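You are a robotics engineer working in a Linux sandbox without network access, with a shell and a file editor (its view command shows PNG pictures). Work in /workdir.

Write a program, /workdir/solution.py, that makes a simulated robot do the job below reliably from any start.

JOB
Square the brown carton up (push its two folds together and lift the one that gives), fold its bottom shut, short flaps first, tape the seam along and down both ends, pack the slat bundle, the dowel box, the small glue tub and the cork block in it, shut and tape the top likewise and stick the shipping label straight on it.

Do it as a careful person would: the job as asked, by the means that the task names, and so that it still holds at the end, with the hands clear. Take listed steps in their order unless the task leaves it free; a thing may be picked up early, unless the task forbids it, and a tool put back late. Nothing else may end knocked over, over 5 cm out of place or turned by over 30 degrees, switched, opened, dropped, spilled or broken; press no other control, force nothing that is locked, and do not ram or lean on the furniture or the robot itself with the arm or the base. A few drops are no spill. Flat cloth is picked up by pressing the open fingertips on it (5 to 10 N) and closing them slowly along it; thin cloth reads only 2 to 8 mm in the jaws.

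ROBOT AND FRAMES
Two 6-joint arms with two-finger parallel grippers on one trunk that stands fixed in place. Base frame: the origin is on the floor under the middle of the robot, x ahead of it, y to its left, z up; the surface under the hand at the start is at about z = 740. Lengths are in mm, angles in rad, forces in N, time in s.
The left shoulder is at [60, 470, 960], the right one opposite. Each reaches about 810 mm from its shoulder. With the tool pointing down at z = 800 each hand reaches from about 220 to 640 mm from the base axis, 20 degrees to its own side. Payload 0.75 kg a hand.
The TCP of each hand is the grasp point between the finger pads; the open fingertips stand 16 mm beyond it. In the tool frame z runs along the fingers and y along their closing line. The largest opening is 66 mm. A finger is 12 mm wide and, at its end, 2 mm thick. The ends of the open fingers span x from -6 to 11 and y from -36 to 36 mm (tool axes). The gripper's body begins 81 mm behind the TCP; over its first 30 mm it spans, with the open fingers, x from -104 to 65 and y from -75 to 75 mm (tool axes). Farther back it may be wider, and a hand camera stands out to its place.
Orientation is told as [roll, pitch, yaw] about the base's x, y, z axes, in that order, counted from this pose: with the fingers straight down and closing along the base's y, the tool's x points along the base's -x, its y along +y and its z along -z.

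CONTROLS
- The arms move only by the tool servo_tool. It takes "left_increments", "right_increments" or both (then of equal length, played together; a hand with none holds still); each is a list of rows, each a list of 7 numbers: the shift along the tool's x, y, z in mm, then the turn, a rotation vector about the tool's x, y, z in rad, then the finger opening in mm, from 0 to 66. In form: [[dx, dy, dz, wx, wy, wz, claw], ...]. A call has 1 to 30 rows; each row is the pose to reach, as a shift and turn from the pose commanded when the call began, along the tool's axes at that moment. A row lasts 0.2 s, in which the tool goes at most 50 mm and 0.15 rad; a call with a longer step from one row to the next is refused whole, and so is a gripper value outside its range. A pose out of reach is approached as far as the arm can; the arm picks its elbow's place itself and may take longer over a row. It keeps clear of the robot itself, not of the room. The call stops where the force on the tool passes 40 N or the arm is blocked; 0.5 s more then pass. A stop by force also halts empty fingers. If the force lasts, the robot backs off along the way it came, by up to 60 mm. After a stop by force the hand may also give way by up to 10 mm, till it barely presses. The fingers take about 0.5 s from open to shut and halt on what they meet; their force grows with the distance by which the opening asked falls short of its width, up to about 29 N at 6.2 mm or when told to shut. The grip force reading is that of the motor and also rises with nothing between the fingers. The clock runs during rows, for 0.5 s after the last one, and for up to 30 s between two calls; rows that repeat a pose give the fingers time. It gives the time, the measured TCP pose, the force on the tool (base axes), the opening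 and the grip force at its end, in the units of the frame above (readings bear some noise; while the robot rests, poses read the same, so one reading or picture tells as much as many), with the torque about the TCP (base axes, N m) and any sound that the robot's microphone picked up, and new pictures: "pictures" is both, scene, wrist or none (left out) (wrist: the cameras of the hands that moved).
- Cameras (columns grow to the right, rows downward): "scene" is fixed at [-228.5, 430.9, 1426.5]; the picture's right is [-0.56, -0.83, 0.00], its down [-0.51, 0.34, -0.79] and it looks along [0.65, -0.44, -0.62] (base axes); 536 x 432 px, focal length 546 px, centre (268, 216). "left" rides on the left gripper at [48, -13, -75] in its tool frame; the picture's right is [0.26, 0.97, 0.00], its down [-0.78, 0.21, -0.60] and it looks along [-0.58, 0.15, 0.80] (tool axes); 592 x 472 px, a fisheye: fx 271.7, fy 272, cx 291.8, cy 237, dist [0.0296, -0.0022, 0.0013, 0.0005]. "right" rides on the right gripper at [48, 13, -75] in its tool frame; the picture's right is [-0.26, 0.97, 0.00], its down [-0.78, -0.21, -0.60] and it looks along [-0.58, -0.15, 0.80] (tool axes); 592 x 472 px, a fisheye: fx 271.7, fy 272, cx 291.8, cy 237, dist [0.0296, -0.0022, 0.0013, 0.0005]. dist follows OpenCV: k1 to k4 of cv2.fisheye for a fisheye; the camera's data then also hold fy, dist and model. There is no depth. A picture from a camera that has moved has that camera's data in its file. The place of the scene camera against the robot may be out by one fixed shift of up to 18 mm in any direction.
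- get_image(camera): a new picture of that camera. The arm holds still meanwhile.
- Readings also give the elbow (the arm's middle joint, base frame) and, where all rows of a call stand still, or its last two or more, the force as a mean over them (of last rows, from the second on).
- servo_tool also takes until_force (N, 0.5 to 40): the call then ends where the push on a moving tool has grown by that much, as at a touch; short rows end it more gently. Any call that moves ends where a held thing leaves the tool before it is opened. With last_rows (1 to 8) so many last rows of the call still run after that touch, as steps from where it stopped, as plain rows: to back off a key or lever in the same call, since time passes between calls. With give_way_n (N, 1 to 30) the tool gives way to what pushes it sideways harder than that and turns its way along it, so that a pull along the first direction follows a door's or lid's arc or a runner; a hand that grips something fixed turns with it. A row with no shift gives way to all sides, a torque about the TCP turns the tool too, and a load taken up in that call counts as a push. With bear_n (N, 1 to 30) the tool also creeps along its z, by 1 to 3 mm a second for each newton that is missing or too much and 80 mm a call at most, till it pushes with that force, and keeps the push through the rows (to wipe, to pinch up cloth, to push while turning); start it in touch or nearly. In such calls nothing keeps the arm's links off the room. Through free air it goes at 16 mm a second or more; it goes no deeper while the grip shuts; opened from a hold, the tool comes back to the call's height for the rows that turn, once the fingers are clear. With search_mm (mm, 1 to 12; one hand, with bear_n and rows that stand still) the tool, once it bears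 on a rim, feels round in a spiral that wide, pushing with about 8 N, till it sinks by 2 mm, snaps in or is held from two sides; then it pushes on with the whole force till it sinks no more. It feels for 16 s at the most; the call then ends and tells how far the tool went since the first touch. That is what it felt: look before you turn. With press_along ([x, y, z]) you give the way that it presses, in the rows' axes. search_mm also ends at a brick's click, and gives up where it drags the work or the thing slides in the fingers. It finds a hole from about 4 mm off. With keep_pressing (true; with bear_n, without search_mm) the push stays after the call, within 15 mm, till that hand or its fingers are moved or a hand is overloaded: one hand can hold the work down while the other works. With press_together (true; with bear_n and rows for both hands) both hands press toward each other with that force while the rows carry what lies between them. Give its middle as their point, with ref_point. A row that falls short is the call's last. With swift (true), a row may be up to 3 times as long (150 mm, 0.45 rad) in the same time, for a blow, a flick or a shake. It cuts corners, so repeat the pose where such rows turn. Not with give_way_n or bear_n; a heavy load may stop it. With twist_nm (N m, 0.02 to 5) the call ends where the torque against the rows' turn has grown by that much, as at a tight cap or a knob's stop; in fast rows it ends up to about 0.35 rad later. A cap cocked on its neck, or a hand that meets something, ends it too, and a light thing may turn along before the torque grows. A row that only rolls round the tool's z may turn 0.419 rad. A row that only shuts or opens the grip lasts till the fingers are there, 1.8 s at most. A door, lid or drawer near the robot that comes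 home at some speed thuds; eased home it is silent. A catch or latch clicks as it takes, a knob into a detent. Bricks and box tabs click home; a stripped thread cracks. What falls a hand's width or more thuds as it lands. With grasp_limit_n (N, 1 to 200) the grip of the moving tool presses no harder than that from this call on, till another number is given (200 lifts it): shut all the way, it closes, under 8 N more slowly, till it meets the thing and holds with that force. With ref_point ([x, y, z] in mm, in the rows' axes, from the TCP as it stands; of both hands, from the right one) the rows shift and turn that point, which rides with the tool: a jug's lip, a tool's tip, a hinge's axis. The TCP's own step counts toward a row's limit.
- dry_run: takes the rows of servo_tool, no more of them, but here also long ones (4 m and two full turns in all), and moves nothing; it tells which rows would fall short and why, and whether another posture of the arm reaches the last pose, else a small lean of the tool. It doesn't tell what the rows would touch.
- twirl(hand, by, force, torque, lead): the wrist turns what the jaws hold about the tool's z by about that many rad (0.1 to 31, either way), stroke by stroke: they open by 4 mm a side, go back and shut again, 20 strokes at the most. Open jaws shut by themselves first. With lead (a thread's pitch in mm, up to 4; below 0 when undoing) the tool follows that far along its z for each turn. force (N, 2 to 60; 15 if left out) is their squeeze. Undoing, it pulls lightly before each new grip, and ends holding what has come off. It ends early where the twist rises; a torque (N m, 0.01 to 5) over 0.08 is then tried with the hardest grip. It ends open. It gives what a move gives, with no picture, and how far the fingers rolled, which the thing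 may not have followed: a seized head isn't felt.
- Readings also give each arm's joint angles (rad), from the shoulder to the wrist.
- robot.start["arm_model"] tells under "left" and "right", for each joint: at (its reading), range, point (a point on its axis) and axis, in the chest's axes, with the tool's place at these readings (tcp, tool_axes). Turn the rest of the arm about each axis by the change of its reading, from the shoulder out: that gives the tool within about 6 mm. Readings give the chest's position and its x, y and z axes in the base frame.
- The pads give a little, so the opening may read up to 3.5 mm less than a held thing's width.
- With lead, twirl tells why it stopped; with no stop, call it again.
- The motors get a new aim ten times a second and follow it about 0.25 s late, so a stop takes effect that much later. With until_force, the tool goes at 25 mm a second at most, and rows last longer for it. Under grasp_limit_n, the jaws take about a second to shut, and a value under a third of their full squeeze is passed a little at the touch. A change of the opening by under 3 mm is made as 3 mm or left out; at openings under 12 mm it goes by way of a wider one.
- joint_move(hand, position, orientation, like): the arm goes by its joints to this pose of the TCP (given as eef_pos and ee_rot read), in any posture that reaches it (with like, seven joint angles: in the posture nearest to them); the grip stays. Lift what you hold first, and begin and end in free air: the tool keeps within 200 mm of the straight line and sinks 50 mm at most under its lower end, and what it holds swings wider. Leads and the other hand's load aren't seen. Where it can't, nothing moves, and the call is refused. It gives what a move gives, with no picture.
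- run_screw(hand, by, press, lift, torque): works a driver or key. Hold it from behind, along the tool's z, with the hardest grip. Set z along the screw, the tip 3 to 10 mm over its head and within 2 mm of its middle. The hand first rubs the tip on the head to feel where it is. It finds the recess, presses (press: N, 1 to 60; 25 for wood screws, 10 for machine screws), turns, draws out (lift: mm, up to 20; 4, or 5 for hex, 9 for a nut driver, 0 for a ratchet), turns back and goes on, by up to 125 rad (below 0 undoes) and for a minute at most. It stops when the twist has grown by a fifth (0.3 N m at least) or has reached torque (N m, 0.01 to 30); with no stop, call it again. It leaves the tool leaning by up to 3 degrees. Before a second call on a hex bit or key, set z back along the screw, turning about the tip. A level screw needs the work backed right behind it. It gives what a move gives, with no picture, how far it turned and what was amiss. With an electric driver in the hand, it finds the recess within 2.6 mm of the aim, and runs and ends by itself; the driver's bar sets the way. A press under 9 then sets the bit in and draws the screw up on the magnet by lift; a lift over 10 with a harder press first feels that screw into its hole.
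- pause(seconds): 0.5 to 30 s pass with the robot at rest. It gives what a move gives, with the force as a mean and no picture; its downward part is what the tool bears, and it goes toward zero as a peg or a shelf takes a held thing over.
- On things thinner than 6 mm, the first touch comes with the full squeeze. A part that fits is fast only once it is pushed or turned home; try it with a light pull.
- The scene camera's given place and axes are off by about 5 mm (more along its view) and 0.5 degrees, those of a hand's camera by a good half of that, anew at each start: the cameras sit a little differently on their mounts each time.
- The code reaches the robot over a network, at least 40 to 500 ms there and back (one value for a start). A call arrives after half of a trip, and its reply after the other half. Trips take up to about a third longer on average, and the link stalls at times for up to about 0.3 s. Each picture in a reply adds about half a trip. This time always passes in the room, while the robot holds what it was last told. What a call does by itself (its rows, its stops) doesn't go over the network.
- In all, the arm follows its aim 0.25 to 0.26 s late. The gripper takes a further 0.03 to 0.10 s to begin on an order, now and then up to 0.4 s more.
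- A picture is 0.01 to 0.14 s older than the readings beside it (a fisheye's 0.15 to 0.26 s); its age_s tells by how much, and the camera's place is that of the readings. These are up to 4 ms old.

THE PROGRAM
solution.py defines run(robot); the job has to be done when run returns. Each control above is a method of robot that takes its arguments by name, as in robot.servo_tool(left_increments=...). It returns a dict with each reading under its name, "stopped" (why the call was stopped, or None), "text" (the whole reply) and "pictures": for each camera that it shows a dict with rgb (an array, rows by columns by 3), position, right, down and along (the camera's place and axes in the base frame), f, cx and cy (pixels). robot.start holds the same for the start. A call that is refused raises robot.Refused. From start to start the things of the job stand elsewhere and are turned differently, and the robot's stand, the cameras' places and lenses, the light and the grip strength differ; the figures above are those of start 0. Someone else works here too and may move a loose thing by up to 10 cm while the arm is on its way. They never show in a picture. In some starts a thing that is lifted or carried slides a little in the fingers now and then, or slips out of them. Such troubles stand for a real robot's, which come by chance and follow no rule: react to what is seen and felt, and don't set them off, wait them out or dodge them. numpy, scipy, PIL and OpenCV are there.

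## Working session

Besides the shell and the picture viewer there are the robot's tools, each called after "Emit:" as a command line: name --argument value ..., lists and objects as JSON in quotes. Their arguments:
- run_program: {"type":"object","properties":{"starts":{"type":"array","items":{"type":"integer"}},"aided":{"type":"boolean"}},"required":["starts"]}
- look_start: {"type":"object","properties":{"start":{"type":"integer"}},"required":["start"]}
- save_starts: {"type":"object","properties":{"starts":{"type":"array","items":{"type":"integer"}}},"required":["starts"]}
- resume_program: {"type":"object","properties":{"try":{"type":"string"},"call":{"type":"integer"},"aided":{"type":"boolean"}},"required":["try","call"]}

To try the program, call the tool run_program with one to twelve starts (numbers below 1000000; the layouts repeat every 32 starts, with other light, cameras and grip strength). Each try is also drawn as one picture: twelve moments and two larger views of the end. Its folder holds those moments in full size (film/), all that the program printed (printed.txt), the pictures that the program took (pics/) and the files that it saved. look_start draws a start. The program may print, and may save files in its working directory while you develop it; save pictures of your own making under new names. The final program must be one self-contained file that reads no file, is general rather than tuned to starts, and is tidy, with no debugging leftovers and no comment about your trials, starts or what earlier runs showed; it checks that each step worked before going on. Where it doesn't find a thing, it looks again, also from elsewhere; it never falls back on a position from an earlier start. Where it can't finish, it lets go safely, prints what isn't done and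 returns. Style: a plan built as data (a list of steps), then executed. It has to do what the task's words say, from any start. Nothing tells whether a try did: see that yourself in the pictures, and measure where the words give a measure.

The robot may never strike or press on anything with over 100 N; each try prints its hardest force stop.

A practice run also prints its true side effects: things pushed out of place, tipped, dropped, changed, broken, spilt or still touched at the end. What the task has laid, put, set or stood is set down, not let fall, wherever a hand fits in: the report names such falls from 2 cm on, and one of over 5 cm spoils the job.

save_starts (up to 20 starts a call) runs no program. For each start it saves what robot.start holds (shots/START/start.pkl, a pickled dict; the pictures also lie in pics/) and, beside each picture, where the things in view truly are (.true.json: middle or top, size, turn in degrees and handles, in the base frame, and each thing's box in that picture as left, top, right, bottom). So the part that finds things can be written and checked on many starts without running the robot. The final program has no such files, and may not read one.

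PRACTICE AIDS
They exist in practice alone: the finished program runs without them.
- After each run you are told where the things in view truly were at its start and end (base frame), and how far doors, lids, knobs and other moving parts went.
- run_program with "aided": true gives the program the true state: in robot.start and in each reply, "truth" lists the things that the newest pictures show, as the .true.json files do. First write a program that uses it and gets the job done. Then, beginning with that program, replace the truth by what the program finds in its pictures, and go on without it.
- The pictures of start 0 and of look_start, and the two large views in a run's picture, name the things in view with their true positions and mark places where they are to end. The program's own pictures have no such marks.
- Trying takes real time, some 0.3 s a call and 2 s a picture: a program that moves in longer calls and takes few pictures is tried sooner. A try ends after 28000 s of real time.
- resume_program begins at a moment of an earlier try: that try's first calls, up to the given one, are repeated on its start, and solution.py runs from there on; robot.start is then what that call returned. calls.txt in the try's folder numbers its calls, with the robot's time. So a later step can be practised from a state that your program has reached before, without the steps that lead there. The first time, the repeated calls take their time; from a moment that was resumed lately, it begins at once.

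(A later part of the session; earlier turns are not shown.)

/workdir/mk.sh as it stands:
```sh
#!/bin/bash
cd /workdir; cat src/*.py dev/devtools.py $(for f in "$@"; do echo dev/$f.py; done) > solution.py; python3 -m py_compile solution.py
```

View /workdir/runs/091_start43/film.png

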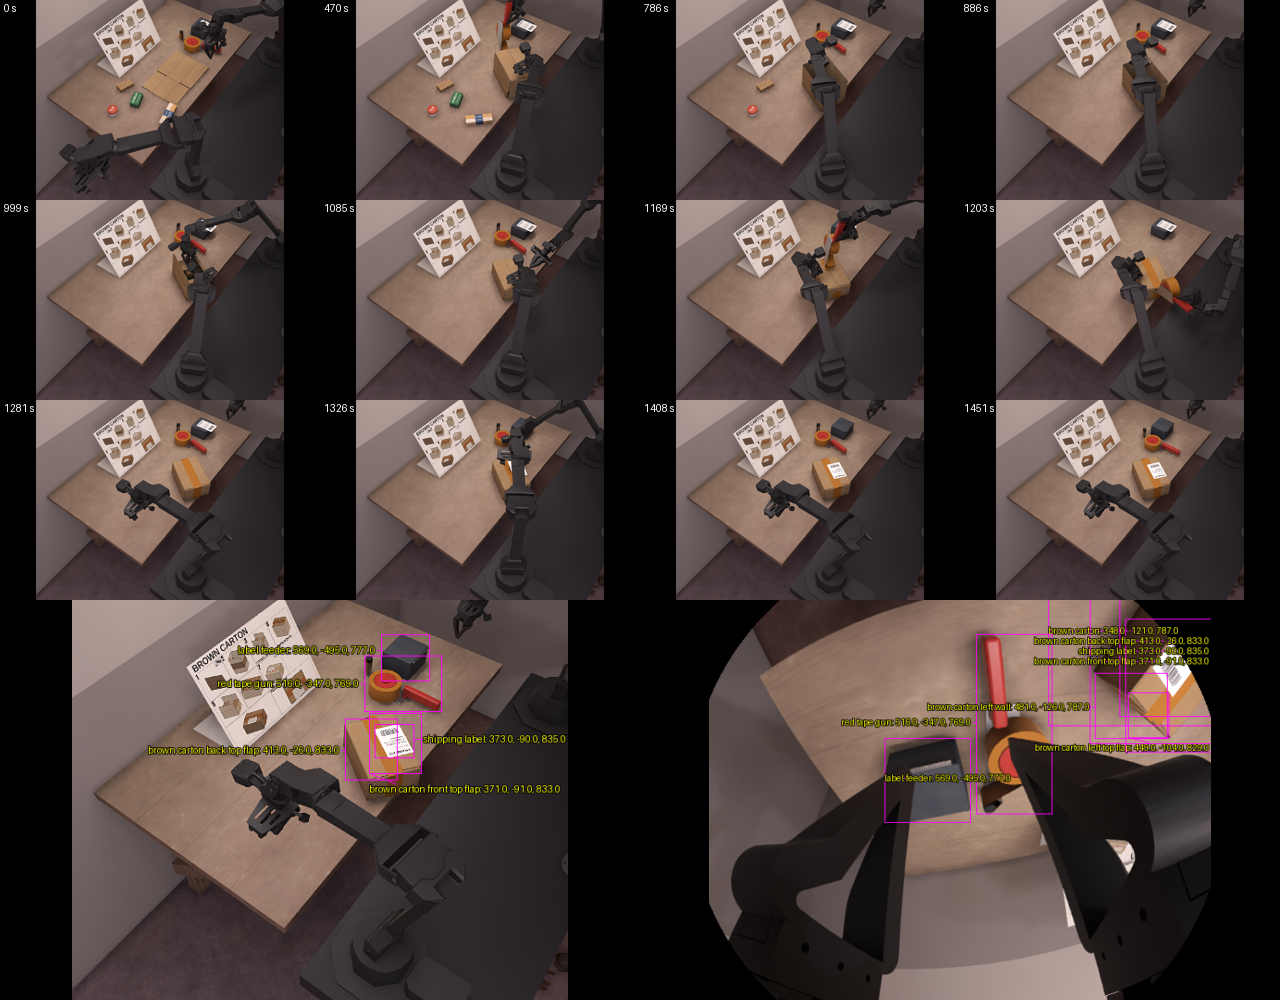

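```bash
cd /workdir && ./mk.sh rep y1 && tail -1 solution.py
```

```text
STOP = 99; TRIES = 2
```

Emit:
run_program --starts '[48,49,50,51,52,53,54,55,56,57,58,59]' --aided true

```text
start 48: the program ran to its end; ended at 1585 s after 809 calls; force stops 0; side effects: none; picture: runs/093_start48/film.png
truly, at the start (base frame, mm): brown carton middle [353.0, 137.0, 742.0], turned -97.0 degrees; slat bundle middle [572.0, 187.0, 755.0], turned 80.0 degrees; brown carton inside top [314.0, 142.0, 818.0], turned -97.0 degrees; dowel box middle [343.0, 319.0, 757.0], turned 163.0 degrees; small glue tub middle [555.0, 487.0, 757.0], turned -68.0 degrees; cork block middle [389.0, 450.0, 754.0], turned 29.0 degrees; shipping label middle [405.0, -354.0, 815.0], turned -95.0 degrees; brown carton back bottom flap middle [251.0, -1.0, 751.0], turned to 0.0 degrees (shut 90.0, open 0.0); brown carton back wall middle [334.0, -12.0, 751.0], turned to 178.0 degrees (shut 90.0, open 0.0); brown carton front bottom flap middle [270.0, 147.0, 742.0], turned to 0.0 degrees (shut 90.0, open 0.0); brown carton back top flap middle [417.0, -23.0, 751.0], turned to 0.0 degrees (shut 90.0, open 0.0); brown carton left bottom flap middle [278.0, 182.0, 748.0], turned to 0.0 degrees (shut 90.0, open 0.0); brown carton left wall middle [357.0, 172.0, 748.0], turned to 2.0 degrees (shut 90.0, open 0.0); brown carton front top flap middle [436.0, 126.0, 742.0], turned to 0.0 degrees (shut 90.0, open 0.0); brown carton left top flap middle [437.0, 162.0, 748.0], turned to 0.0 degrees (shut 90.0, open 0.0); red tape gun middle [447.0, -185.0, 769.0], turned 6.0 degrees
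truly, at the end (base frame, mm): brown carton middle [424.0, -23.0, 787.0], turned 147.0 degrees; brown carton inside top [466.0, 41.0, 748.0], turned 147.0 degrees; shipping label middle [456.0, 6.0, 835.0], turned -122.0 degrees; label feeder middle [430.0, -356.0, 777.0], turned -95.0 degrees; red tape gun middle [448.0, -184.0, 769.0], turned 2.0 degrees; brown carton right top flap middle [403.0, 85.0, 829.0], turned to 89.8 degrees (shut 90.0, open 0.0); brown carton right wall middle [370.0, 105.0, 787.0], turned to 87.4 degrees (shut 90.0, open 0.0); brown carton back top flap middle [482.0, 77.0, 833.0], turned to 90.1 degrees (shut 90.0, open 0.0); brown carton back wall middle [503.0, 109.0, 787.0], turned to 92.6 degrees (shut 90.0, open 0.0)
truly, parts that move: brown carton back bottom flap turns from 90 (shut) to 0 (open) degrees: 0 at the start, -6.5 to 90.3 on the way, 90 at the end; brown carton back wall turns from 90 (shut) to 0 (open) degrees: 178 at the start, 45 to 178 on the way, 92.6 at the end; brown carton front bottom flap turns from 90 (shut) to 0 (open) degrees: 0 at the start, -1.5 to 90.3 on the way, 90 at the end; brown carton back top flap turns from 90 (shut) to 0 (open) degrees: 0 at the start, -4.7 to 90.3 on the way, 90.1 at the end; brown carton left bottom flap turns from 90 (shut) to 0 (open) degrees: 0 at the start, 0 to 94.4 on the way, 89.7 at the end; brown carton left wall turns from 90 (shut) to 0 (open) degrees: 2 at the start, 2 to 135 on the way, 87.4 at the end; brown carton front top flap turns from 90 (shut) to 0 (open) degrees: 0 at the start, -0.4 to 90.3 on the way, 90.1 at the end; brown carton left top flap turns from 90 (shut) to 0 (open) degrees: 0 at the start, 0 to 96.9 on the way, 89.8 at the end

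start 49: the program ran to its end; ended at 682 s after 298 calls; force stops 0; side effects: none; picture: runs/093_start49/film.png
truly, at the start (base frame, mm): brown carton middle [403.0, 99.0, 742.0], turned -69.0 degrees; slat bundle middle [372.0, 326.0, 755.0], turned 153.0 degrees; brown carton inside top [366.0, 85.0, 818.0], turned -69.0 degrees; dowel box middle [437.0, 462.0, 757.0], turned -92.0 degrees; small glue tub middle [581.0, 483.0, 757.0], turned 152.0 degrees; cork block middle [622.0, 192.0, 754.0], turned 114.0 degrees; shipping label middle [394.0, -417.0, 815.0], turned -116.0 degrees; brown carton front bottom flap middle [325.0, 69.0, 742.0], turned to 0.0 degrees (shut 90.0, open 0.0); brown carton left bottom flap middle [316.0, 103.0, 748.0], turned to 0.0 degrees (shut 90.0, open 0.0); brown carton back bottom flap middle [378.0, -71.0, 751.0], turned to 0.0 degrees (shut 90.0, open 0.0); brown carton left wall middle [391.0, 132.0, 748.0], turned to 2.0 degrees (shut 90.0, open 0.0); brown carton back wall middle [457.0, -41.0, 751.0], turned to 178.0 degrees (shut 90.0, open 0.0); brown carton left top flap middle [466.0, 160.0, 748.0], turned to 0.0 degrees (shut 90.0, open 0.0); brown carton front top flap middle [482.0, 129.0, 742.0], turned to 0.0 degrees (shut 90.0, open 0.0); brown carton back top flap middle [535.0, -11.0, 751.0], turned to 0.0 degrees (shut 90.0, open 0.0)
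truly, at the end (base frame, mm): brown carton middle [431.0, -80.0, 861.0], turned -63.0 degrees; slat bundle middle [372.0, 325.0, 755.0], turned 153.0 degrees; brown carton inside top [499.0, -45.0, 901.0], turned -63.0 degrees; dowel box middle [437.0, 462.0, 757.0], turned -92.0 degrees; small glue tub middle [581.0, 483.0, 757.0], turned 152.0 degrees; cork block middle [622.0, 192.0, 754.0], turned 114.0 degrees; shipping label middle [394.0, -417.0, 815.0], turned -116.0 degrees; brown carton front bottom flap middle [458.0, -66.0, 930.0], turned to 52.8 degrees (shut 90.0, open 0.0); brown carton left bottom flap middle [465.0, 17.0, 904.0], turned to 88.7 degrees (shut 90.0, open 0.0); brown carton back bottom flap middle [543.0, -29.0, 930.0], turned to 52.6 degrees (shut 90.0, open 0.0); brown carton right bottom flap middle [535.0, -113.0, 904.0], turned to 88.7 degrees (shut 90.0, open 0.0); brown carton left wall middle [449.0, 52.0, 861.0], turned to 87.6 degrees (shut 90.0, open 0.0); brown carton back wall middle [570.0, -16.0, 861.0], turned to 92.4 degrees (shut 90.0, open 0.0); brown carton right wall middle [552.0, -147.0, 861.0], turned to 87.6 degrees (shut 90.0, open 0.0); brown carton front top flap middle [431.0, -80.0, 778.0], turned to 1.1 degrees (shut 90.0, open 0.0); brown carton left top flap middle [449.0, 52.0, 782.0], turned to 0.0 degrees (shut 90.0, open 0.0)
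truly, parts that move: brown carton front bottom flap turns from 90 (shut) to 0 (open) degrees: 0 at the start, -1.5 to 90.3 on the way, 52.8 at the end; brown carton left bottom flap turns from 90 (shut) to 0 (open) degrees: 0 at the start, 0 to 94.6 on the way, 88.7 at the end; brown carton back bottom flap turns from 90 (shut) to 0 (open) degrees: 0 at the start, -6.8 to 90.3 on the way, 52.6 at the end; brown carton left wall turns from 90 (shut) to 0 (open) degrees: 2 at the start, 2 to 135 on the way, 87.6 at the end; brown carton back wall turns from 90 (shut) to 0 (open) degrees: 178 at the start, 45 to 178 on the way, 92.4 at the end; brown carton left top flap turns from 90 (shut) to 0 (open) degrees: 0 at the start, 0 to 0 on the way, 0 at the end; brown carton front top flap turns from 90 (shut) to 0 (open) degrees: 0 at the start, -0.1 to 6.5 on the way, 1.1 at the end; brown carton back top flap turns from 90 (shut) to 0 (open) degrees: 0 at the start, -4 to 1.4 on the way, 1.2 at the end

start 50: the program ran to its end; ended at 1461 s after 770 calls; force stops 0; side effects: none; picture: runs/093_start50/film.png
truly, at the start (base frame, mm): brown carton middle [467.0, 197.0, 742.0], turned -106.0 degrees; slat bundle middle [427.0, 387.0, 755.0], turned 166.0 degrees; brown carton inside top [429.0, 208.0, 818.0], turned -106.0 degrees; dowel box middle [373.0, 518.0, 757.0], turned -90.0 degrees; small glue tub middle [509.0, 478.0, 757.0], turned -71.0 degrees; cork block middle [554.0, 576.0, 754.0], turned -11.0 degrees; shipping label middle [489.0, -359.0, 815.0], turned -89.0 degrees; brown carton back bottom flap middle [346.0, 76.0, 751.0], turned to 0.0 degrees (shut 90.0, open 0.0); brown carton back wall middle [427.0,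 53.0, 751.0], turned to 178.0 degrees (shut 90.0, open 0.0); brown carton back top flap middle [508.0, 30.0, 751.0], turned to 0.0 degrees (shut 90.0, open 0.0); brown carton front bottom flap middle [387.0, 220.0, 742.0], turned to 0.0 degrees (shut 90.0, open 0.0); brown carton left bottom flap middle [400.0, 253.0, 748.0], turned to 0.0 degrees (shut 90.0, open 0.0); brown carton left wall middle [477.0, 231.0, 748.0], turned to 2.0 degrees (shut 90.0, open 0.0); brown carton front top flap middle [548.0, 175.0, 742.0], turned to 0.0 degrees (shut 90.0, open 0.0); red tape gun middle [542.0, -156.0, 769.0], turned 0.0 degrees; brown carton left top flap middle [554.0, 210.0, 748.0], turned to 0.0 degrees (shut 90.0, open 0.0)
truly, at the end (base frame, mm): brown carton middle [426.0, -22.0, 787.0], turned 147.0 degrees; brown carton inside top [468.0, 43.0, 748.0], turned 147.0 degrees; shipping label middle [447.0, 15.0, 835.0], turned -124.0 degrees; label feeder middle [515.0, -359.0, 777.0], turned -89.0 degrees; brown carton right top flap middle [405.0, 86.0, 829.0], turned to 89.8 degrees (shut 90.0, open 0.0); brown carton right wall middle [372.0, 106.0, 787.0], turned to 87.5 degrees (shut 90.0, open 0.0); brown carton back top flap middle [484.0, 78.0, 833.0], turned to 90.1 degrees (shut 90.0, open 0.0); brown carton back wall middle [505.0, 110.0, 787.0], turned to 92.5 degrees (shut 90.0, open 0.0); red tape gun middle [543.0, -158.0, 769.0], turned 0.0 degrees
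truly, parts that move: brown carton back bottom flap turns from 90 (shut) to 0 (open) degrees: 0 at the start, -6.2 to 90.3 on the way, 90 at the end; brown carton back wall turns from 90 (shut) to 0 (open) degrees: 178 at the start, 45 to 178 on the way, 92.5 at the end; brown carton back top flap turns from 90 (shut) to 0 (open) degrees: 0 at the start, -4 to 90.3 on the way, 90.1 at the end; brown carton front bottom flap turns from 90 (shut) to 0 (open) degrees: 0 at the start, -1.5 to 90.3 on the way, 90 at the end; brown carton left bottom flap turns from 90 (shut) to 0 (open) degrees: 0 at the start, 0 to 96.1 on the way, 89.7 at the end; brown carton left wall turns from 90 (shut) to 0 (open) degrees: 2 at the start, 2 to 135 on the way, 87.5 at the end; brown carton front top flap turns from 90 (shut) to 0 (open) degrees: 0 at the start, -0.4 to 90.3 on the way, 90.1 at the end; brown carton left top flap turns from 90 (shut) to 0 (open) degrees: 0 at the start, 0 to 99 on the way, 89.8 at the end

start 51: the program ran to its end; ended at 1359 s after 619 calls; force stops 0; side effects: none; picture: runs/093_start51/film.png
truly, at the start (base frame, mm): brown carton middle [320.0, -34.0, 742.0], turned -97.0 degrees; slat bundle middle [457.0, 171.0, 755.0], turned -9.0 degrees; brown carton inside top [281.0, -29.0, 818.0], turned -97.0 degrees; dowel box middle [517.0, 351.0, 757.0], turned -57.0 degrees; small glue tub middle [559.0, 32.0, 757.0], turned -53.0 degrees; cork block middle [354.0, 304.0, 754.0], turned -83.0 degrees; shipping label middle [508.0, -571.0, 815.0], turned -83.0 degrees; brown carton left wall middle [325.0, 1.0, 748.0], turned to 2.0 degrees (shut 90.0, open 0.0); brown carton left bottom flap middle [245.0, 11.0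, 748.0], turned to 0.0 degrees (shut 90.0, open 0.0); brown carton left top flap middle [404.0, -9.0, 748.0], turned to 0.0 degrees (shut 90.0, open 0.0); brown carton front bottom flap middle [237.0, -23.0, 742.0], turned to 0.0 degrees (shut 90.0, open 0.0); brown carton back wall middle [301.0, -182.0, 751.0], turned to 178.0 degrees (shut 90.0, open 0.0); brown carton front top flap middle [403.0, -44.0, 742.0], turned to 0.0 degrees (shut 90.0, open 0.0); brown carton back bottom flap middle [218.0, -172.0, 751.0], turned to 0.0 degrees (shut 90.0, open 0.0); brown carton right bottom flap middle [218.0, -207.0, 744.0], turned to -0.0 degrees (shut 90.0, open 0.0); brown carton right wall middle [297.0, -217.0, 744.0], turned to 2.0 degrees (shut 90.0, open 0.0)
truly, at the end (base frame, mm): brown carton middle [341.0, -189.0, 787.0], turned 166.0 degrees; dowel box middle [392.0, -146.0, 764.0], turned -103.0 degrees; cork block middle [389.0, -149.0, 795.0], turned -103.0 degrees; shipping label middle [508.0, -571.0, 815.0], turned -83.0 degrees; brown carton front top flap middle [348.0, -160.0, 857.0], turned to 51.8 degrees (shut 90.0, open 0.0); brown carton back top flap middle [372.0, -48.0, 870.0], turned to 14.1 degrees (shut 90.0, open 0.0); brown carton right top flap middle [286.0, -95.0, 832.0], turned to 85.8 degrees (shut 90.0, open 0.0); brown carton left top flap middle [429.0, -133.0, 830.0], turned to 88.5 degrees (shut 90.0, open 0.0); brown carton right wall middle [249.0, -86.0, 787.0], turned to 88.1 degrees (shut 90.0, open 0.0); brown carton back wall middle [374.0, -39.0, 787.0], turned to 91.9 degrees (shut 90.0, open 0.0); brown carton front bottom flap middle [350.0, -152.0, 742.0], turned to 90.0 degrees (shut 90.0, open 0.0);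 brown carton left wall middle [466.0, -141.0, 787.0], turned to 88.1 degrees (shut 90.0, open 0.0); red tape gun middle [498.0, -405.0, 769.0], turned -5.0 degrees; leaflet middle [728.0, -86.0, 873.0], turned -90.0 degrees
truly, parts that move: brown carton left wall turns from 90 (shut) to 0 (open) degrees: 2 at the start, 2 to 135 on the way, 88.1 at the end; brown carton left bottom flap turns from 90 (shut) to 0 (open) degrees: 0 at the start, -0.5 to 95.2 on the way, 89.8 at the end; brown carton left top flap turns from 90 (shut) to 0 (open) degrees: 0 at the start, -0.3 to 96.8 on the way, 88.5 at the end; brown carton front bottom flap turns from 90 (shut) to 0 (open) degrees: 0 at the start, -1.5 to 90.3 on the way, 90 at the end; brown carton back wall turns from 90 (shut) to 0 (open) degrees: 178 at the start, 45 to 178 on the way, 91.9 at the end; brown carton front top flap turns from 90 (shut) to 0 (open) degrees: 0 at the start, -0.5 to 90.3 on the way, 51.8 at the end; brown carton back bottom flap turns from 90 (shut) to 0 (open) degrees: 0 at the start, -6.9 to 90.3 on the way, 90 at the end; brown carton right bottom flap turns from 90 (shut) to 0 (open) degrees: -0 at the start, -1.3 to 97.4 on the way, 89.8 at the end

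start 52: the program ran to its end; ended at 1470 s after 750 calls; force stops 0; side effects: none; picture: runs/093_start52/film.png
truly, at the start (base frame, mm): brown carton middle [359.0, 31.0, 742.0], turned -105.0 degrees; slat bundle middle [279.0, 285.0, 755.0], turned -89.0 degrees; brown carton inside top [320.0, 41.0, 818.0], turned -105.0 degrees; dowel box middle [607.0, 399.0, 757.0], turned 48.0 degrees; small glue tub middle [503.0, 197.0, 757.0], turned 47.0 degrees; cork block middle [593.0, 205.0, 754.0], turned -82.0 degrees; shipping label middle [329.0, -475.0, 815.0], turned -97.0 degrees; brown carton back bottom flap middle [239.0, -92.0, 751.0], turned to 0.0 degrees (shut 90.0, open 0.0); brown carton back wall middle [320.0, -114.0, 751.0], turned to 178.0 degrees (shut 90.0, open 0.0); brown carton back top flap middle [401.0, -135.0, 751.0], turned to 0.0 degrees (shut 90.0, open 0.0); brown carton front bottom flap middle [278.0, 53.0, 742.0], turned to 0.0 degrees (shut 90.0, open 0.0); brown carton left bottom flap middle [291.0, 86.0, 748.0], turned to 0.0 degrees (shut 90.0, open 0.0); brown carton left wall middle [368.0, 65.0, 748.0], turned to 2.0 degrees (shut 90.0, open 0.0); brown carton front top flap middle [440.0, 9.0, 742.0], turned to 0.0 degrees (shut 90.0, open 0.0); brown carton left top flap middle [445.0, 44.0, 748.0], turned to 0.0 degrees (shut 90.0, open 0.0); red tape gun middle [440.0, -283.0, 769.0], turned -3.0 degrees
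truly, at the end (base frame, mm): brown carton middle [352.0, -113.0, 787.0], turned 139.0 degrees; shipping label middle [383.0, -84.0, 835.0], turned 50.0 degrees; label feeder middle [355.0, -478.0, 777.0], turned -97.0 degrees; red tape gun middle [439.0, -282.0, 769.0], turned -3.0 degrees; brown carton left top flap middle [457.0, -103.0, 829.0], turned to 89.8 degrees (shut 90.0, open 0.0); brown carton front top flap middle [377.0, -84.0, 833.0], turned to 90.1 degrees (shut 90.0, open 0.0); brown carton left wall middle [486.0, -127.0, 787.0], turned to 89.4 degrees (shut 90.0, open 0.0); brown carton back top flap middle [426.0, -25.0, 833.0], turned to 90.1 degrees (shut 90.0, open 0.0)
truly, parts that move: brown carton back bottom flap turns from 90 (shut) to 0 (open) degrees: 0 at the start, -5.3 to 90.3 on the way, 90 at the end; brown carton back wall turns from 90 (shut) to 0 (open) degrees: 178 at the start, 45 to 178 on the way, 90.6 at the end; brown carton back top flap turns from 90 (shut) to 0 (open) degrees: 0 at the start, -3.6 to 90.3 on the way, 90.1 at the end; brown carton front bottom flap turns from 90 (shut) to 0 (open) degrees: 0 at the start, -1.5 to 90.3 on the way, 90 at the end; brown carton left bottom flap turns from 90 (shut) to 0 (open) degrees: 0 at the start, 0 to 91.5 on the way, 89.7 at the end; brown carton left wall turns from 90 (shut) to 0 (open) degrees: 2 at the start, 2 to 135 on the way, 89.4 at the end; brown carton front top flap turns from 90 (shut) to 0 (open) degrees: 0 at the start, -1.2 to 90.3 on the way, 90.1 at the end; brown carton left top flap turns from 90 (shut) to 0 (open) degrees: 0 at the start, 0 to 95.3 on the way, 89.8 at the end

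start 53: the program ran to its end; ended at 655 s after 229 calls; force stops 0; side effects: none; picture: runs/093_start53/film.png
truly, at the start (base frame, mm): brown carton middle [463.0, 4.0, 742.0], turned -82.0 degrees; slat bundle middle [421.0, 221.0, 755.0], turned 102.0 degrees; brown carton inside top [424.0, -1.0, 818.0], turned -82.0 degrees; dowel box middle [624.0, 302.0, 757.0], turned 89.0 degrees; small glue tub middle [493.0, 389.0, 757.0], turned 67.0 degrees; cork block middle [533.0, 256.0, 754.0], turned -87.0 degrees; shipping label middle [631.0, -584.0, 815.0], turned -91.0 degrees; brown carton back bottom flap middle [401.0, -156.0, 751.0], turned to 0.0 degrees (shut 90.0, open 0.0); brown carton front bottom flap middle [380.0, -7.0, 742.0], turned to 0.0 degrees (shut 90.0, open 0.0); brown carton back wall middle [484.0, -144.0, 751.0], turned to 178.0 degrees (shut 90.0, open 0.0); brown carton left bottom flap middle [379.0, 28.0, 748.0], turned to 0.0 degrees (shut 90.0, open 0.0); brown carton left wall middle [459.0, 39.0, 748.0], turned to 2.0 degrees (shut 90.0, open 0.0); brown carton back top flap middle [567.0, -132.0, 751.0], turned to 0.0 degrees (shut 90.0, open 0.0); brown carton front top flap middle [546.0, 16.0, 742.0], turned to 0.0 degrees (shut 90.0, open 0.0); brown carton left top flap middle [538.0, 50.0, 748.0], turned to 0.0 degrees (shut 90.0, open 0.0); red tape gun middle [571.0, -373.0, 769.0], turned 11.0 degrees
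truly, at the end (base frame, mm): brown carton middle [351.0, -126.0, 861.0], turned -32.0 degrees; slat bundle middle [478.0, 148.0, 755.0], turned -91.0 degrees; brown carton inside top [391.0, -61.0, 901.0], turned -32.0 degrees; dowel box middle [624.0, 302.0, 757.0], turned 89.0 degrees; small glue tub middle [493.0, 389.0, 757.0], turned 67.0 degrees; cork block middle [533.0, 256.0, 754.0], turned -87.0 degrees; shipping label middle [631.0, -584.0, 815.0], turned -91.0 degrees; brown carton left bottom flap middle [331.0, -25.0, 904.0], turned to 88.6 degrees (shut 90.0, open 0.0); brown carton front bottom flap middle [367.0, -101.0, 931.0], turned to 52.1 degrees (shut 90.0, open 0.0); brown carton back bottom flap middle [421.0, -25.0, 930.0], turned to 52.5 degrees (shut 90.0, open 0.0); brown carton left wall middle [299.0, -3.0, 861.0], turned to 87.7 degrees (shut 90.0, open 0.0); brown carton right bottom flap middle [457.0, -101.0, 904.0], turned to 88.7 degrees (shut 90.0, open 0.0); brown carton back wall middle [437.0, 1.0, 861.0], turned to 92.3 degrees (shut 90.0, open 0.0); brown carton left top flap middle [299.0, -3.0, 782.0], turned to -0.0 degrees (shut 90.0, open 0.0); brown carton right wall middle [489.0, -122.0, 861.0], turned to 87.7 degrees (shut 90.0, open 0.0); brown carton front top flap middle [351.0, -126.0, 778.0], turned to 1.1 degrees (shut 90.0, open 0.0)
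truly, parts that move: brown carton back bottom flap turns from 90 (shut) to 0 (open) degrees: 0 at the start, -4.8 to 90.3 on the way, 52.5 at the end; brown carton front bottom flap turns from 90 (shut) to 0 (open) degrees: 0 at the start, -1.5 to 90.3 on the way, 52.1 at the end; brown carton back wall turns from 90 (shut) to 0 (open) degrees: 178 at the start, 45 to 178 on the way, 92.3 at the end; brown carton left bottom flap turns from 90 (shut) to 0 (open) degrees: 0 at the start, 0 to 97.5 on the way, 88.6 at the end; brown carton left wall turns from 90 (shut) to 0 (open) degrees: 2 at the start, 2 to 135 on the way, 87.7 at the end; brown carton back top flap turns from 90 (shut) to 0 (open) degrees: 0 at the start, -2 to 2.3 on the way, 1.9 at the end; brown carton front top flap turns from 90 (shut) to 0 (open) degrees: 0 at the start, -0.1 to 3.3 on the way, 1.1 at the end; brown carton left top flap turns from 90 (shut) to 0 (open) degrees: 0 at the start, 0 to 0 on the way, -0 at the end

start 54: the program ran to its end; ended at 1522 s after 756 calls; force stops 0; side effects: none; picture: runs/093_start54/film.png
truly, at the start (base frame, mm): brown carton middle [442.0, 113.0, 742.0], turned -95.0 degrees; slat bundle middle [359.0, 326.0, 755.0], turned -105.0 degrees; brown carton inside top [403.0, 116.0, 818.0], turned -95.0 degrees; dowel box middle [352.0, 495.0, 757.0], turned 85.0 degrees; small glue tub middle [461.0, 299.0, 757.0], turned -2.0 degrees; cork block middle [541.0, 463.0, 754.0], turned -160.0 degrees; shipping label middle [493.0, -395.0, 815.0], turned -90.0 degrees; brown carton back bottom flap middle [346.0, -29.0, 751.0], turned to 0.0 degrees (shut 90.0, open 0.0); brown carton back wall middle [430.0,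 -36.0, 751.0], turned to 178.0 degrees (shut 90.0, open 0.0); brown carton front bottom flap middle [359.0, 120.0, 742.0], turned to 0.0 degrees (shut 90.0, open 0.0); brown carton left bottom flap middle [366.0, 155.0, 748.0], turned to 0.0 degrees (shut 90.0, open 0.0); brown carton left wall middle [445.0, 148.0, 748.0], turned to 2.0 degrees (shut 90.0, open 0.0); brown carton back top flap middle [513.0, -44.0, 751.0], turned to 0.0 degrees (shut 90.0, open 0.0); brown carton front top flap middle [526.0, 106.0, 742.0], turned to 0.0 degrees (shut 90.0, open 0.0); brown carton left top flap middle [525.0, 141.0, 748.0], turned to 0.0 degrees (shut 90.0, open 0.0); red tape gun middle [462.0, -241.0, 769.0], turned 10.0 degrees
truly, at the end (base frame, mm): brown carton middle [431.0, -26.0, 787.0], turned 146.0 degrees; brown carton inside top [474.0, 38.0, 748.0], turned 146.0 degrees; shipping label middle [454.0, 13.0, 835.0], turned -124.0 degrees; label feeder middle [519.0, -395.0, 777.0], turned -90.0 degrees; red tape gun middle [463.0, -241.0, 769.0], turned 11.0 degrees; brown carton right top flap middle [411.0, 82.0, 829.0], turned to 89.8 degrees (shut 90.0, open 0.0); brown carton right wall middle [379.0, 102.0, 787.0], turned to 87.4 degrees (shut 90.0, open 0.0); brown carton back top flap middle [490.0, 73.0, 833.0], turned to 90.1 degrees (shut 90.0, open 0.0); brown carton back wall middle [512.0, 105.0, 787.0], turned to 92.6 degrees (shut 90.0, open 0.0)
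truly, parts that move: brown carton back bottom flap turns from 90 (shut) to 0 (open) degrees: 0 at the start, -6.9 to 90.3 on the way, 90 at the end; brown carton back wall turns from 90 (shut) to 0 (open) degrees: 178 at the start, 45 to 178 on the way, 92.6 at the end; brown carton front bottom flap turns from 90 (shut) to 0 (open) degrees: 0 at the start, -1.5 to 90.3 on the way, 90 at the end; brown carton left bottom flap turns from 90 (shut) to 0 (open) degrees: 0 at the start, 0 to 95.8 on the way, 89.7 at the end; brown carton left wall turns from 90 (shut) to 0 (open) degrees: 2 at the start, 2 to 135 on the way, 87.4 at the end; brown carton back top flap turns from 90 (shut) to 0 (open) degrees: 0 at the start, -4.2 to 90.3 on the way, 90.1 at the end; brown carton front top flap turns from 90 (shut) to 0 (open) degrees: 0 at the start, -1 to 90.3 on the way, 90.1 at the end; brown carton left top flap turns from 90 (shut) to 0 (open) degrees: 0 at the start, 0 to 96.7 on the way, 89.8 at the end

start 55: the program ran to its end; ended at 873 s after 343 calls; force stops 0; side effects: none; picture: runs/093_start55/film.png
truly, at the start (base frame, mm): brown carton middle [344.0, 122.0, 742.0], turned -83.0 degrees; slat bundle middle [433.0, 440.0, 755.0], turned 45.0 degrees; brown carton inside top [305.0, 117.0, 818.0], turned -83.0 degrees; dowel box middle [551.0, 217.0, 757.0], turned -49.0 degrees; small glue tub middle [361.0, 293.0, 757.0], turned -106.0 degrees; cork block middle [596.0, 404.0, 754.0], turned 139.0 degrees; shipping label middle [477.0, -427.0, 815.0], turned -95.0 degrees; brown carton back bottom flap middle [280.0, -37.0, 751.0], turned to 0.0 degrees (shut 90.0, open 0.0); brown carton back wall middle [363.0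, -27.0, 751.0], turned to 178.0 degrees (shut 90.0, open 0.0); brown carton front bottom flap middle [261.0, 112.0, 742.0], turned to 0.0 degrees (shut 90.0, open 0.0); brown carton left bottom flap middle [261.0, 147.0, 748.0], turned to 0.0 degrees (shut 90.0, open 0.0); brown carton back top flap middle [446.0, -16.0, 751.0], turned to 0.0 degrees (shut 90.0, open 0.0); brown carton left wall middle [340.0, 157.0, 748.0], turned to 2.0 degrees (shut 90.0, open 0.0); brown carton front top flap middle [428.0, 133.0, 742.0], turned to 0.0 degrees (shut 90.0, open 0.0); brown carton left top flap middle [419.0, 167.0, 748.0], turned to 0.0 degrees (shut 90.0, open 0.0); red tape gun middle [485.0, -223.0, 769.0], turned 23.0 degrees
truly, at the end (base frame, mm): brown carton middle [451.0, -7.0, 861.0], turned -70.0 degrees; slat bundle middle [433.0, 440.0, 755.0], turned 45.0 degrees; dowel box middle [551.0, 217.0, 757.0], turned -49.0 degrees; small glue tub middle [483.0, 338.0, 757.0], turned 105.0 degrees; cork block middle [596.0, 404.0, 754.0], turned 139.0 degrees; shipping label middle [477.0, -427.0, 815.0], turned -95.0 degrees; red tape gun middle [491.0, -270.0, 769.0], turned 0.0 degrees; brown carton back bottom flap middle [568.0, 31.0, 930.0], turned to 52.7 degrees (shut 90.0, open 0.0); brown carton left bottom flap middle [497.0, 86.0, 904.0], turned to 88.7 degrees (shut 90.0, open 0.0); brown carton front bottom flap middle [479.0, 4.0, 930.0], turned to 52.6 degrees (shut 90.0, open 0.0); label feeder middle [503.0, -429.0, 777.0], turned -95.0 degrees; brown carton left wall middle [485.0, 122.0, 861.0], turned to 87.6 degrees (shut 90.0, open 0.0); brown carton back wall middle [597.0, 41.0, 861.0], turned to 92.4 degrees (shut 90.0, open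 0.0); brown carton right bottom flap middle [551.0, -51.0, 904.0], turned to 88.7 degrees (shut 90.0, open 0.0); brown carton right wall middle [563.0, -88.0, 861.0], turned to 87.6 degrees (shut 90.0, open 0.0); brown carton right top flap middle [563.0, -88.0, 782.0], turned to -0.0 degrees (shut 90.0, open 0.0)
truly, parts that move: brown carton back bottom flap turns from 90 (shut) to 0 (open) degrees: 0 at the start, -5.9 to 90.3 on the way, 52.7 at the end; brown carton back wall turns from 90 (shut) to 0 (open) degrees: 178 at the start, 45 to 178 on the way, 92.4 at the end; brown carton front bottom flap turns from 90 (shut) to 0 (open) degrees: 0 at the start, -1.5 to 90.3 on the way, 52.6 at the end; brown carton left bottom flap turns from 90 (shut) to 0 (open) degrees: 0 at the start, 0 to 95.9 on the way, 88.7 at the end; brown carton back top flap turns from 90 (shut) to 0 (open) degrees: 0 at the start, -4.7 to 1.6 on the way, 1.6 at the end; brown carton left wall turns from 90 (shut) to 0 (open) degrees: 2 at the start, 2 to 135 on the way, 87.6 at the end; brown carton front top flap turns from 90 (shut) to 0 (open) degrees: 0 at the start, 0 to 7.4 on the way, 0.8 at the end; brown carton left top flap turns from 90 (shut) to 0 (open) degrees: 0 at the start, 0 to 0 on the way, 0 at the end

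start 56: the program ran to its end; ended at 1519 s after 809 calls; force stops 0; side effects: none; picture: runs/093_start56/film.png
truly, at the start (base frame, mm): brown carton middle [433.0, 25.0, 742.0], turned -90.0 degrees; slat bundle middle [621.0, 138.0, 755.0], turned 64.0 degrees; brown carton inside top [393.0, 25.0, 818.0], turned -90.0 degrees; dowel box middle [471.0, 353.0, 757.0], turned 27.0 degrees; small glue tub middle [347.0, 415.0, 757.0], turned 179.0 degrees; cork block middle [629.0, 287.0, 754.0], turned -11.0 degrees; shipping label middle [493.0, -495.0, 815.0], turned -90.0 degrees; brown carton back bottom flap middle [349.0, -125.0, 751.0], turned to 0.0 degrees (shut 90.0, open 0.0); brown carton front bottom flap middle [349.0, 25.0, 742.0], turned to 0.0 degrees (shut 90.0, open 0.0); brown carton back wall middle [433.0, -125.0, 751.0], turned to 178.0 degrees (shut 90.0, open 0.0); brown carton left bottom flap middle [353.0, 60.0, 748.0], turned to 0.0 degrees (shut 90.0, open 0.0); brown carton left wall middle [433.0, 60.0, 748.0], turned to 2.0 degrees (shut 90.0, open 0.0); brown carton back top flap middle [517.0, -125.0, 751.0], turned to 0.0 degrees (shut 90.0, open 0.0); brown carton left top flap middle [513.0, 60.0, 748.0], turned to 0.0 degrees (shut 90.0, open 0.0); brown carton front top flap middle [517.0, 25.0, 742.0], turned to 0.0 degrees (shut 90.0, open 0.0); red tape gun middle [462.0, -341.0, 769.0], turned 10.0 degrees
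truly, at the end (base frame, mm): brown carton middle [359.0, -123.0, 787.0], turned 145.0 degrees; shipping label middle [378.0, -87.0, 835.0], turned 58.0 degrees; red tape gun middle [468.0, -348.0, 769.0], turned -1.0 degrees; label feeder middle [519.0, -495.0, 777.0], turned -90.0 degrees; brown carton front top flap middle [381.0, -92.0, 833.0], turned to 90.1 degrees (shut 90.0, open 0.0); brown carton left top flap middle [461.0, -102.0, 829.0], turned to 89.8 degrees (shut 90.0, open 0.0); brown carton left wall middle [493.0, -123.0, 787.0], turned to 88.4 degrees (shut 90.0, open 0.0); brown carton back top flap middle [422.0, -26.0, 833.0], turned to 90.1 degrees (shut 90.0, open 0.0); brown carton right top flap middle [341.0, -16.0, 829.0], turned to 89.8 degrees (shut 90.0, open 0.0)
truly, parts that move: brown carton back bottom flap turns from 90 (shut) to 0 (open) degrees: 0 at the start, -5.3 to 90.3 on the way, 90 at the end; brown carton front bottom flap turns from 90 (shut) to 0 (open) degrees: 0 at the start, -1.5 to 90.3 on the way, 90 at the end; brown carton back wall turns from 90 (shut) to 0 (open) degrees: 178 at the start, 45 to 178 on the way, 91.6 at the end; brown carton left bottom flap turns from 90 (shut) to 0 (open) degrees: 0 at the start, 0 to 90.8 on the way, 89.7 at the end; brown carton left wall turns from 90 (shut) to 0 (open) degrees: 2 at the start, 2 to 135 on the way, 88.4 at the end; brown carton back top flap turns from 90 (shut) to 0 (open) degrees: 0 at the start, -4 to 90.3 on the way, 90.1 at the end; brown carton left top flap turns from 90 (shut) to 0 (open) degrees: 0 at the start, 0 to 97.3 on the way, 89.8 at the end; brown carton front top flap turns from 90 (shut) to 0 (open) degrees: 0 at the start, -0.3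 to 90.3 on the way, 90.1 at the end

start 57: the program ran to its end; ended at 1411 s after 695 calls; force stops 0; side effects: none; picture: runs/093_start57/film.png
truly, at the start (base frame, mm): brown carton middle [406.0, 24.0, 742.0], turned -83.0 degrees; slat bundle middle [613.0, 396.0, 755.0], turned -6.0 degrees; brown carton inside top [367.0, 19.0, 818.0], turned -83.0 degrees; dowel box middle [630.0, 198.0, 757.0], turned -87.0 degrees; small glue tub middle [496.0, 197.0, 757.0], turned 3.0 degrees; cork block middle [318.0, 439.0, 754.0], turned 23.0 degrees; shipping label middle [409.0, -521.0, 815.0], turned -107.0 degrees; brown carton back bottom flap middle [342.0, -135.0, 751.0], turned to 0.0 degrees (shut 90.0, open 0.0); brown carton front bottom flap middle [323.0, 14.0, 742.0], turned to 0.0 degrees (shut 90.0, open 0.0); brown carton back wall middle [425.0, -125.0, 751.0], turned to 178.0 degrees (shut 90.0, open 0.0); brown carton left bottom flap middle [322.0, 49.0, 748.0], turned to 0.0 degrees (shut 90.0, open 0.0); brown carton left wall middle [401.0, 59.0, 748.0], turned to 2.0 degrees (shut 90.0, open 0.0); brown carton left top flap middle [481.0, 69.0, 748.0], turned to 0.0 degrees (shut 90.0, open 0.0); brown carton back top flap middle [508.0, -114.0, 751.0], turned to 0.0 degrees (shut 90.0, open 0.0); brown carton front top flap middle [489.0, 35.0, 742.0], turned to 0.0 degrees (shut 90.0, open 0.0); red tape gun middle [513.0, -339.0, 769.0], turned -1.0 degrees
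truly, at the end (base frame, mm): brown carton middle [352.0, -122.0, 787.0], turned 144.0 degrees; shipping label middle [370.0, -83.0, 835.0], turned 57.0 degrees; label feeder middle [434.0, -529.0, 777.0], turned -107.0 degrees; red tape gun middle [516.0, -338.0, 769.0], turned -1.0 degrees; brown carton front top flap middle [375.0, -91.0, 833.0], turned to 90.1 degrees (shut 90.0, open 0.0); brown carton left top flap middle [454.0, -102.0, 829.0], turned to 89.8 degrees (shut 90.0, open 0.0); brown carton left wall middle [486.0, -123.0, 787.0], turned to 87.6 degrees (shut 90.0, open 0.0); brown carton back top flap middle [415.0, -25.0, 833.0], turned to 90.1 degrees (shut 90.0, open 0.0)
truly, parts that move: brown carton back bottom flap turns from 90 (shut) to 0 (open) degrees: 0 at the start, -6.9 to 90.3 on the way, 90 at the end; brown carton front bottom flap turns from 90 (shut) to 0 (open) degrees: 0 at the start, -1.5 to 90.3 on the way, 90 at the end; brown carton back wall turns from 90 (shut) to 0 (open) degrees: 178 at the start, 45 to 178 on the way, 92.4 at the end; brown carton left bottom flap turns from 90 (shut) to 0 (open) degrees: 0 at the start, 0 to 92.6 on the way, 89.7 at the end; brown carton left wall turns from 90 (shut) to 0 (open) degrees: 2 at the start, 2 to 135 on the way, 87.6 at the end; brown carton left top flap turns from 90 (shut) to 0 (open) degrees: 0 at the start, 0 to 97.9 on the way, 89.8 at the end; brown carton back top flap turns from 90 (shut) to 0 (open) degrees: 0 at the start, -4.2 to 90.3 on the way, 90.1 at the end; brown carton front top flap turns from 90 (shut) to 0 (open) degrees: 0 at the start, -1.2 to 90.3 on the way, 90.1 at the end

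start 58: the program ran to its end; ended at 1844 s after 814 calls; force stops 0; side effects: none; picture: runs/093_start58/film.png
truly, at the start (base frame, mm): brown carton middle [369.0, 65.0, 742.0], turned -71.0 degrees; slat bundle middle [505.0, 263.0, 755.0], turned 155.0 degrees; brown carton inside top [332.0, 53.0, 818.0], turned -71.0 degrees; dowel box middle [337.0, 395.0, 757.0], turned -89.0 degrees; small glue tub middle [505.0, 418.0, 757.0], turned -152.0 degrees; cork block middle [550.0, 101.0, 754.0], turned 87.0 degrees; shipping label middle [542.0, -469.0, 815.0], turned -90.0 degrees; brown carton back bottom flap middle [338.0, -104.0, 751.0], turned to 0.0 degrees (shut 90.0, open 0.0); brown carton back wall middle [418.0, -76.0, 751.0], turned to 178.0 degrees (shut 90.0, open 0.0); brown carton front bottom flap middle [290.0, 38.0, 742.0], turned to 0.0 degrees (shut 90.0, open 0.0); brown carton left bottom flap middle [282.0, 73.0, 748.0], turned to 0.0 degrees (shut 90.0, open 0.0); brown carton left top flap middle [433.0, 125.0, 748.0], turned to 0.0 degrees (shut 90.0, open 0.0); brown carton back top flap middle [497.0, -49.0, 751.0], turned to 0.0 degrees (shut 90.0, open 0.0); brown carton left wall middle [358.0, 99.0, 748.0], turned to 2.0 degrees (shut 90.0, open 0.0); brown carton front top flap middle [448.0, 93.0, 742.0], turned to 0.0 degrees (shut 90.0, open 0.0); red tape gun middle [408.0, -280.0, 769.0], turned 11.0 degrees
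truly, at the end (base frame, mm): brown carton middle [430.0, -20.0, 787.0], turned 147.0 degrees; brown carton inside top [472.0, 45.0, 748.0], turned 147.0 degrees; shipping label middle [455.0, 19.0, 835.0], turned -124.0 degrees; red tape gun middle [406.0, -281.0, 769.0], turned 12.0 degrees; label feeder middle [568.0, -469.0, 777.0], turned -90.0 degrees; brown carton right top flap middle [409.0, 87.0, 829.0], turned to 89.8 degrees (shut 90.0, open 0.0); brown carton right wall middle [376.0, 107.0, 787.0], turned to 87.8 degrees (shut 90.0, open 0.0); brown carton back top flap middle [489.0, 80.0, 833.0], turned to 90.1 degrees (shut 90.0, open 0.0); brown carton back wall middle [509.0, 112.0, 787.0], turned to 92.2 degrees (shut 90.0, open 0.0)
truly, parts that move: brown carton back bottom flap turns from 90 (shut) to 0 (open) degrees: 0 at the start, -5.9 to 90.3 on the way, 90 at the end; brown carton back wall turns from 90 (shut) to 0 (open) degrees: 178 at the start, 45 to 178 on the way, 92.2 at the end; brown carton front bottom flap turns from 90 (shut) to 0 (open) degrees: 0 at the start, -1.5 to 90.3 on the way, 90 at the end; brown carton left bottom flap turns from 90 (shut) to 0 (open) degrees: 0 at the start, 0 to 95.3 on the way, 89.7 at the end; brown carton left top flap turns from 90 (shut) to 0 (open) degrees: 0 at the start, 0 to 99.5 on the way, 89.8 at the end; brown carton back top flap turns from 90 (shut) to 0 (open) degrees: 0 at the start, -4.1 to 90.3 on the way, 90.1 at the end; brown carton left wall turns from 90 (shut) to 0 (open) degrees: 2 at the start, 2 to 135 on the way, 87.8 at the end; brown carton front top flap turns from 90 (shut) to 0 (open) degrees: 0 at the start, 0 to 90.3 on the way, 90.1 at the end

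start 59: the program ran to its end; ended at 1726 s after 824 calls; force stops 0; side effects: none; picture: runs/093_start59/film.png
truly, at the start (base frame, mm): brown carton middle [410.0, 186.0, 742.0], turned -84.0 degrees; slat bundle middle [669.0, 221.0, 755.0], turned -89.0 degrees; brown carton inside top [371.0, 182.0, 818.0], turned -84.0 degrees; dowel box middle [424.0, 431.0, 757.0], turned -9.0 degrees; small glue tub middle [698.0, 361.0, 757.0], turned -44.0 degrees; cork block middle [596.0, 365.0, 754.0], turned -59.0 degrees; shipping label middle [545.0, -418.0, 815.0], turned -120.0 degrees; brown carton left wall middle [406.0, 221.0, 748.0], turned to 2.0 degrees (shut 90.0, open 0.0); brown carton left bottom flap middle [327.0, 213.0, 748.0], turned to 0.0 degrees (shut 90.0, open 0.0); brown carton left top flap middle [486.0, 229.0, 748.0], turned to 0.0 degrees (shut 90.0, open 0.0); brown carton front bottom flap middle [327.0, 177.0, 742.0], turned to 0.0 degrees (shut 90.0, open 0.0); brown carton back bottom flap middle [342.0, 28.0, 751.0], turned to 0.0 degrees (shut 90.0, open 0.0); brown carton front top flap middle [493.0, 195.0, 742.0], turned to 0.0 degrees (shut 90.0, open 0.0); brown carton back wall middle [426.0, 37.0, 751.0], turned to 178.0 degrees (shut 90.0, open 0.0); brown carton back top flap middle [509.0, 46.0, 751.0], turned to 0.0 degrees (shut 90.0, open 0.0); red tape gun middle [499.0, -170.0, 769.0], turned 4.0 degrees
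truly, at the end (base frame, mm): brown carton middle [427.0, -26.0, 787.0], turned 147.0 degrees; brown carton inside top [469.0, 38.0, 748.0], turned 147.0 degrees; shipping label middle [459.0, 5.0, 835.0], turned -121.0 degrees; label feeder middle [567.0, -431.0, 777.0], turned -120.0 degrees; brown carton right top flap middle [406.0, 82.0, 829.0], turned to 89.8 degrees (shut 90.0, open 0.0); red tape gun middle [503.0, -169.0, 769.0], turned 4.0 degrees; brown carton right wall middle [373.0, 101.0, 787.0], turned to 87.6 degrees (shut 90.0, open 0.0); brown carton back top flap middle [485.0, 74.0, 833.0], turned to 90.1 degrees (shut 90.0, open 0.0); brown carton back wall middle [506.0, 106.0, 787.0], turned to 92.4 degrees (shut 90.0, open 0.0)
truly, parts that move: brown carton left wall turns from 90 (shut) to 0 (open) degrees: 2 at the start, 2 to 135 on the way, 87.6 at the end; brown carton left bottom flap turns from 90 (shut) to 0 (open) degrees: 0 at the start, 0 to 94.3 on the way, 89.7 at the end; brown carton left top flap turns from 90 (shut) to 0 (open) degrees: 0 at the start, -0.2 to 99.1 on the way, 89.8 at the end; brown carton front bottom flap turns from 90 (shut) to 0 (open) degrees: 0 at the start, -1.5 to 90.3 on the way, 90 at the end; brown carton back bottom flap turns from 90 (shut) to 0 (open) degrees: 0 at the start, -6.6 to 90.3 on the way, 90 at the end; brown carton front top flap turns from 90 (shut) to 0 (open) degrees: 0 at the start, -0.2 to 90.3 on the way, 90.1 at the end; brown carton back wall turns from 90 (shut) to 0 (open) degrees: 178 at the start, 45 to 178 on the way, 92.4 at the end; brown carton back top flap turns from 90 (shut) to 0 (open) degrees: 0 at the start, -3.2 to 90.3 on the way, 90.1 at the end
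```

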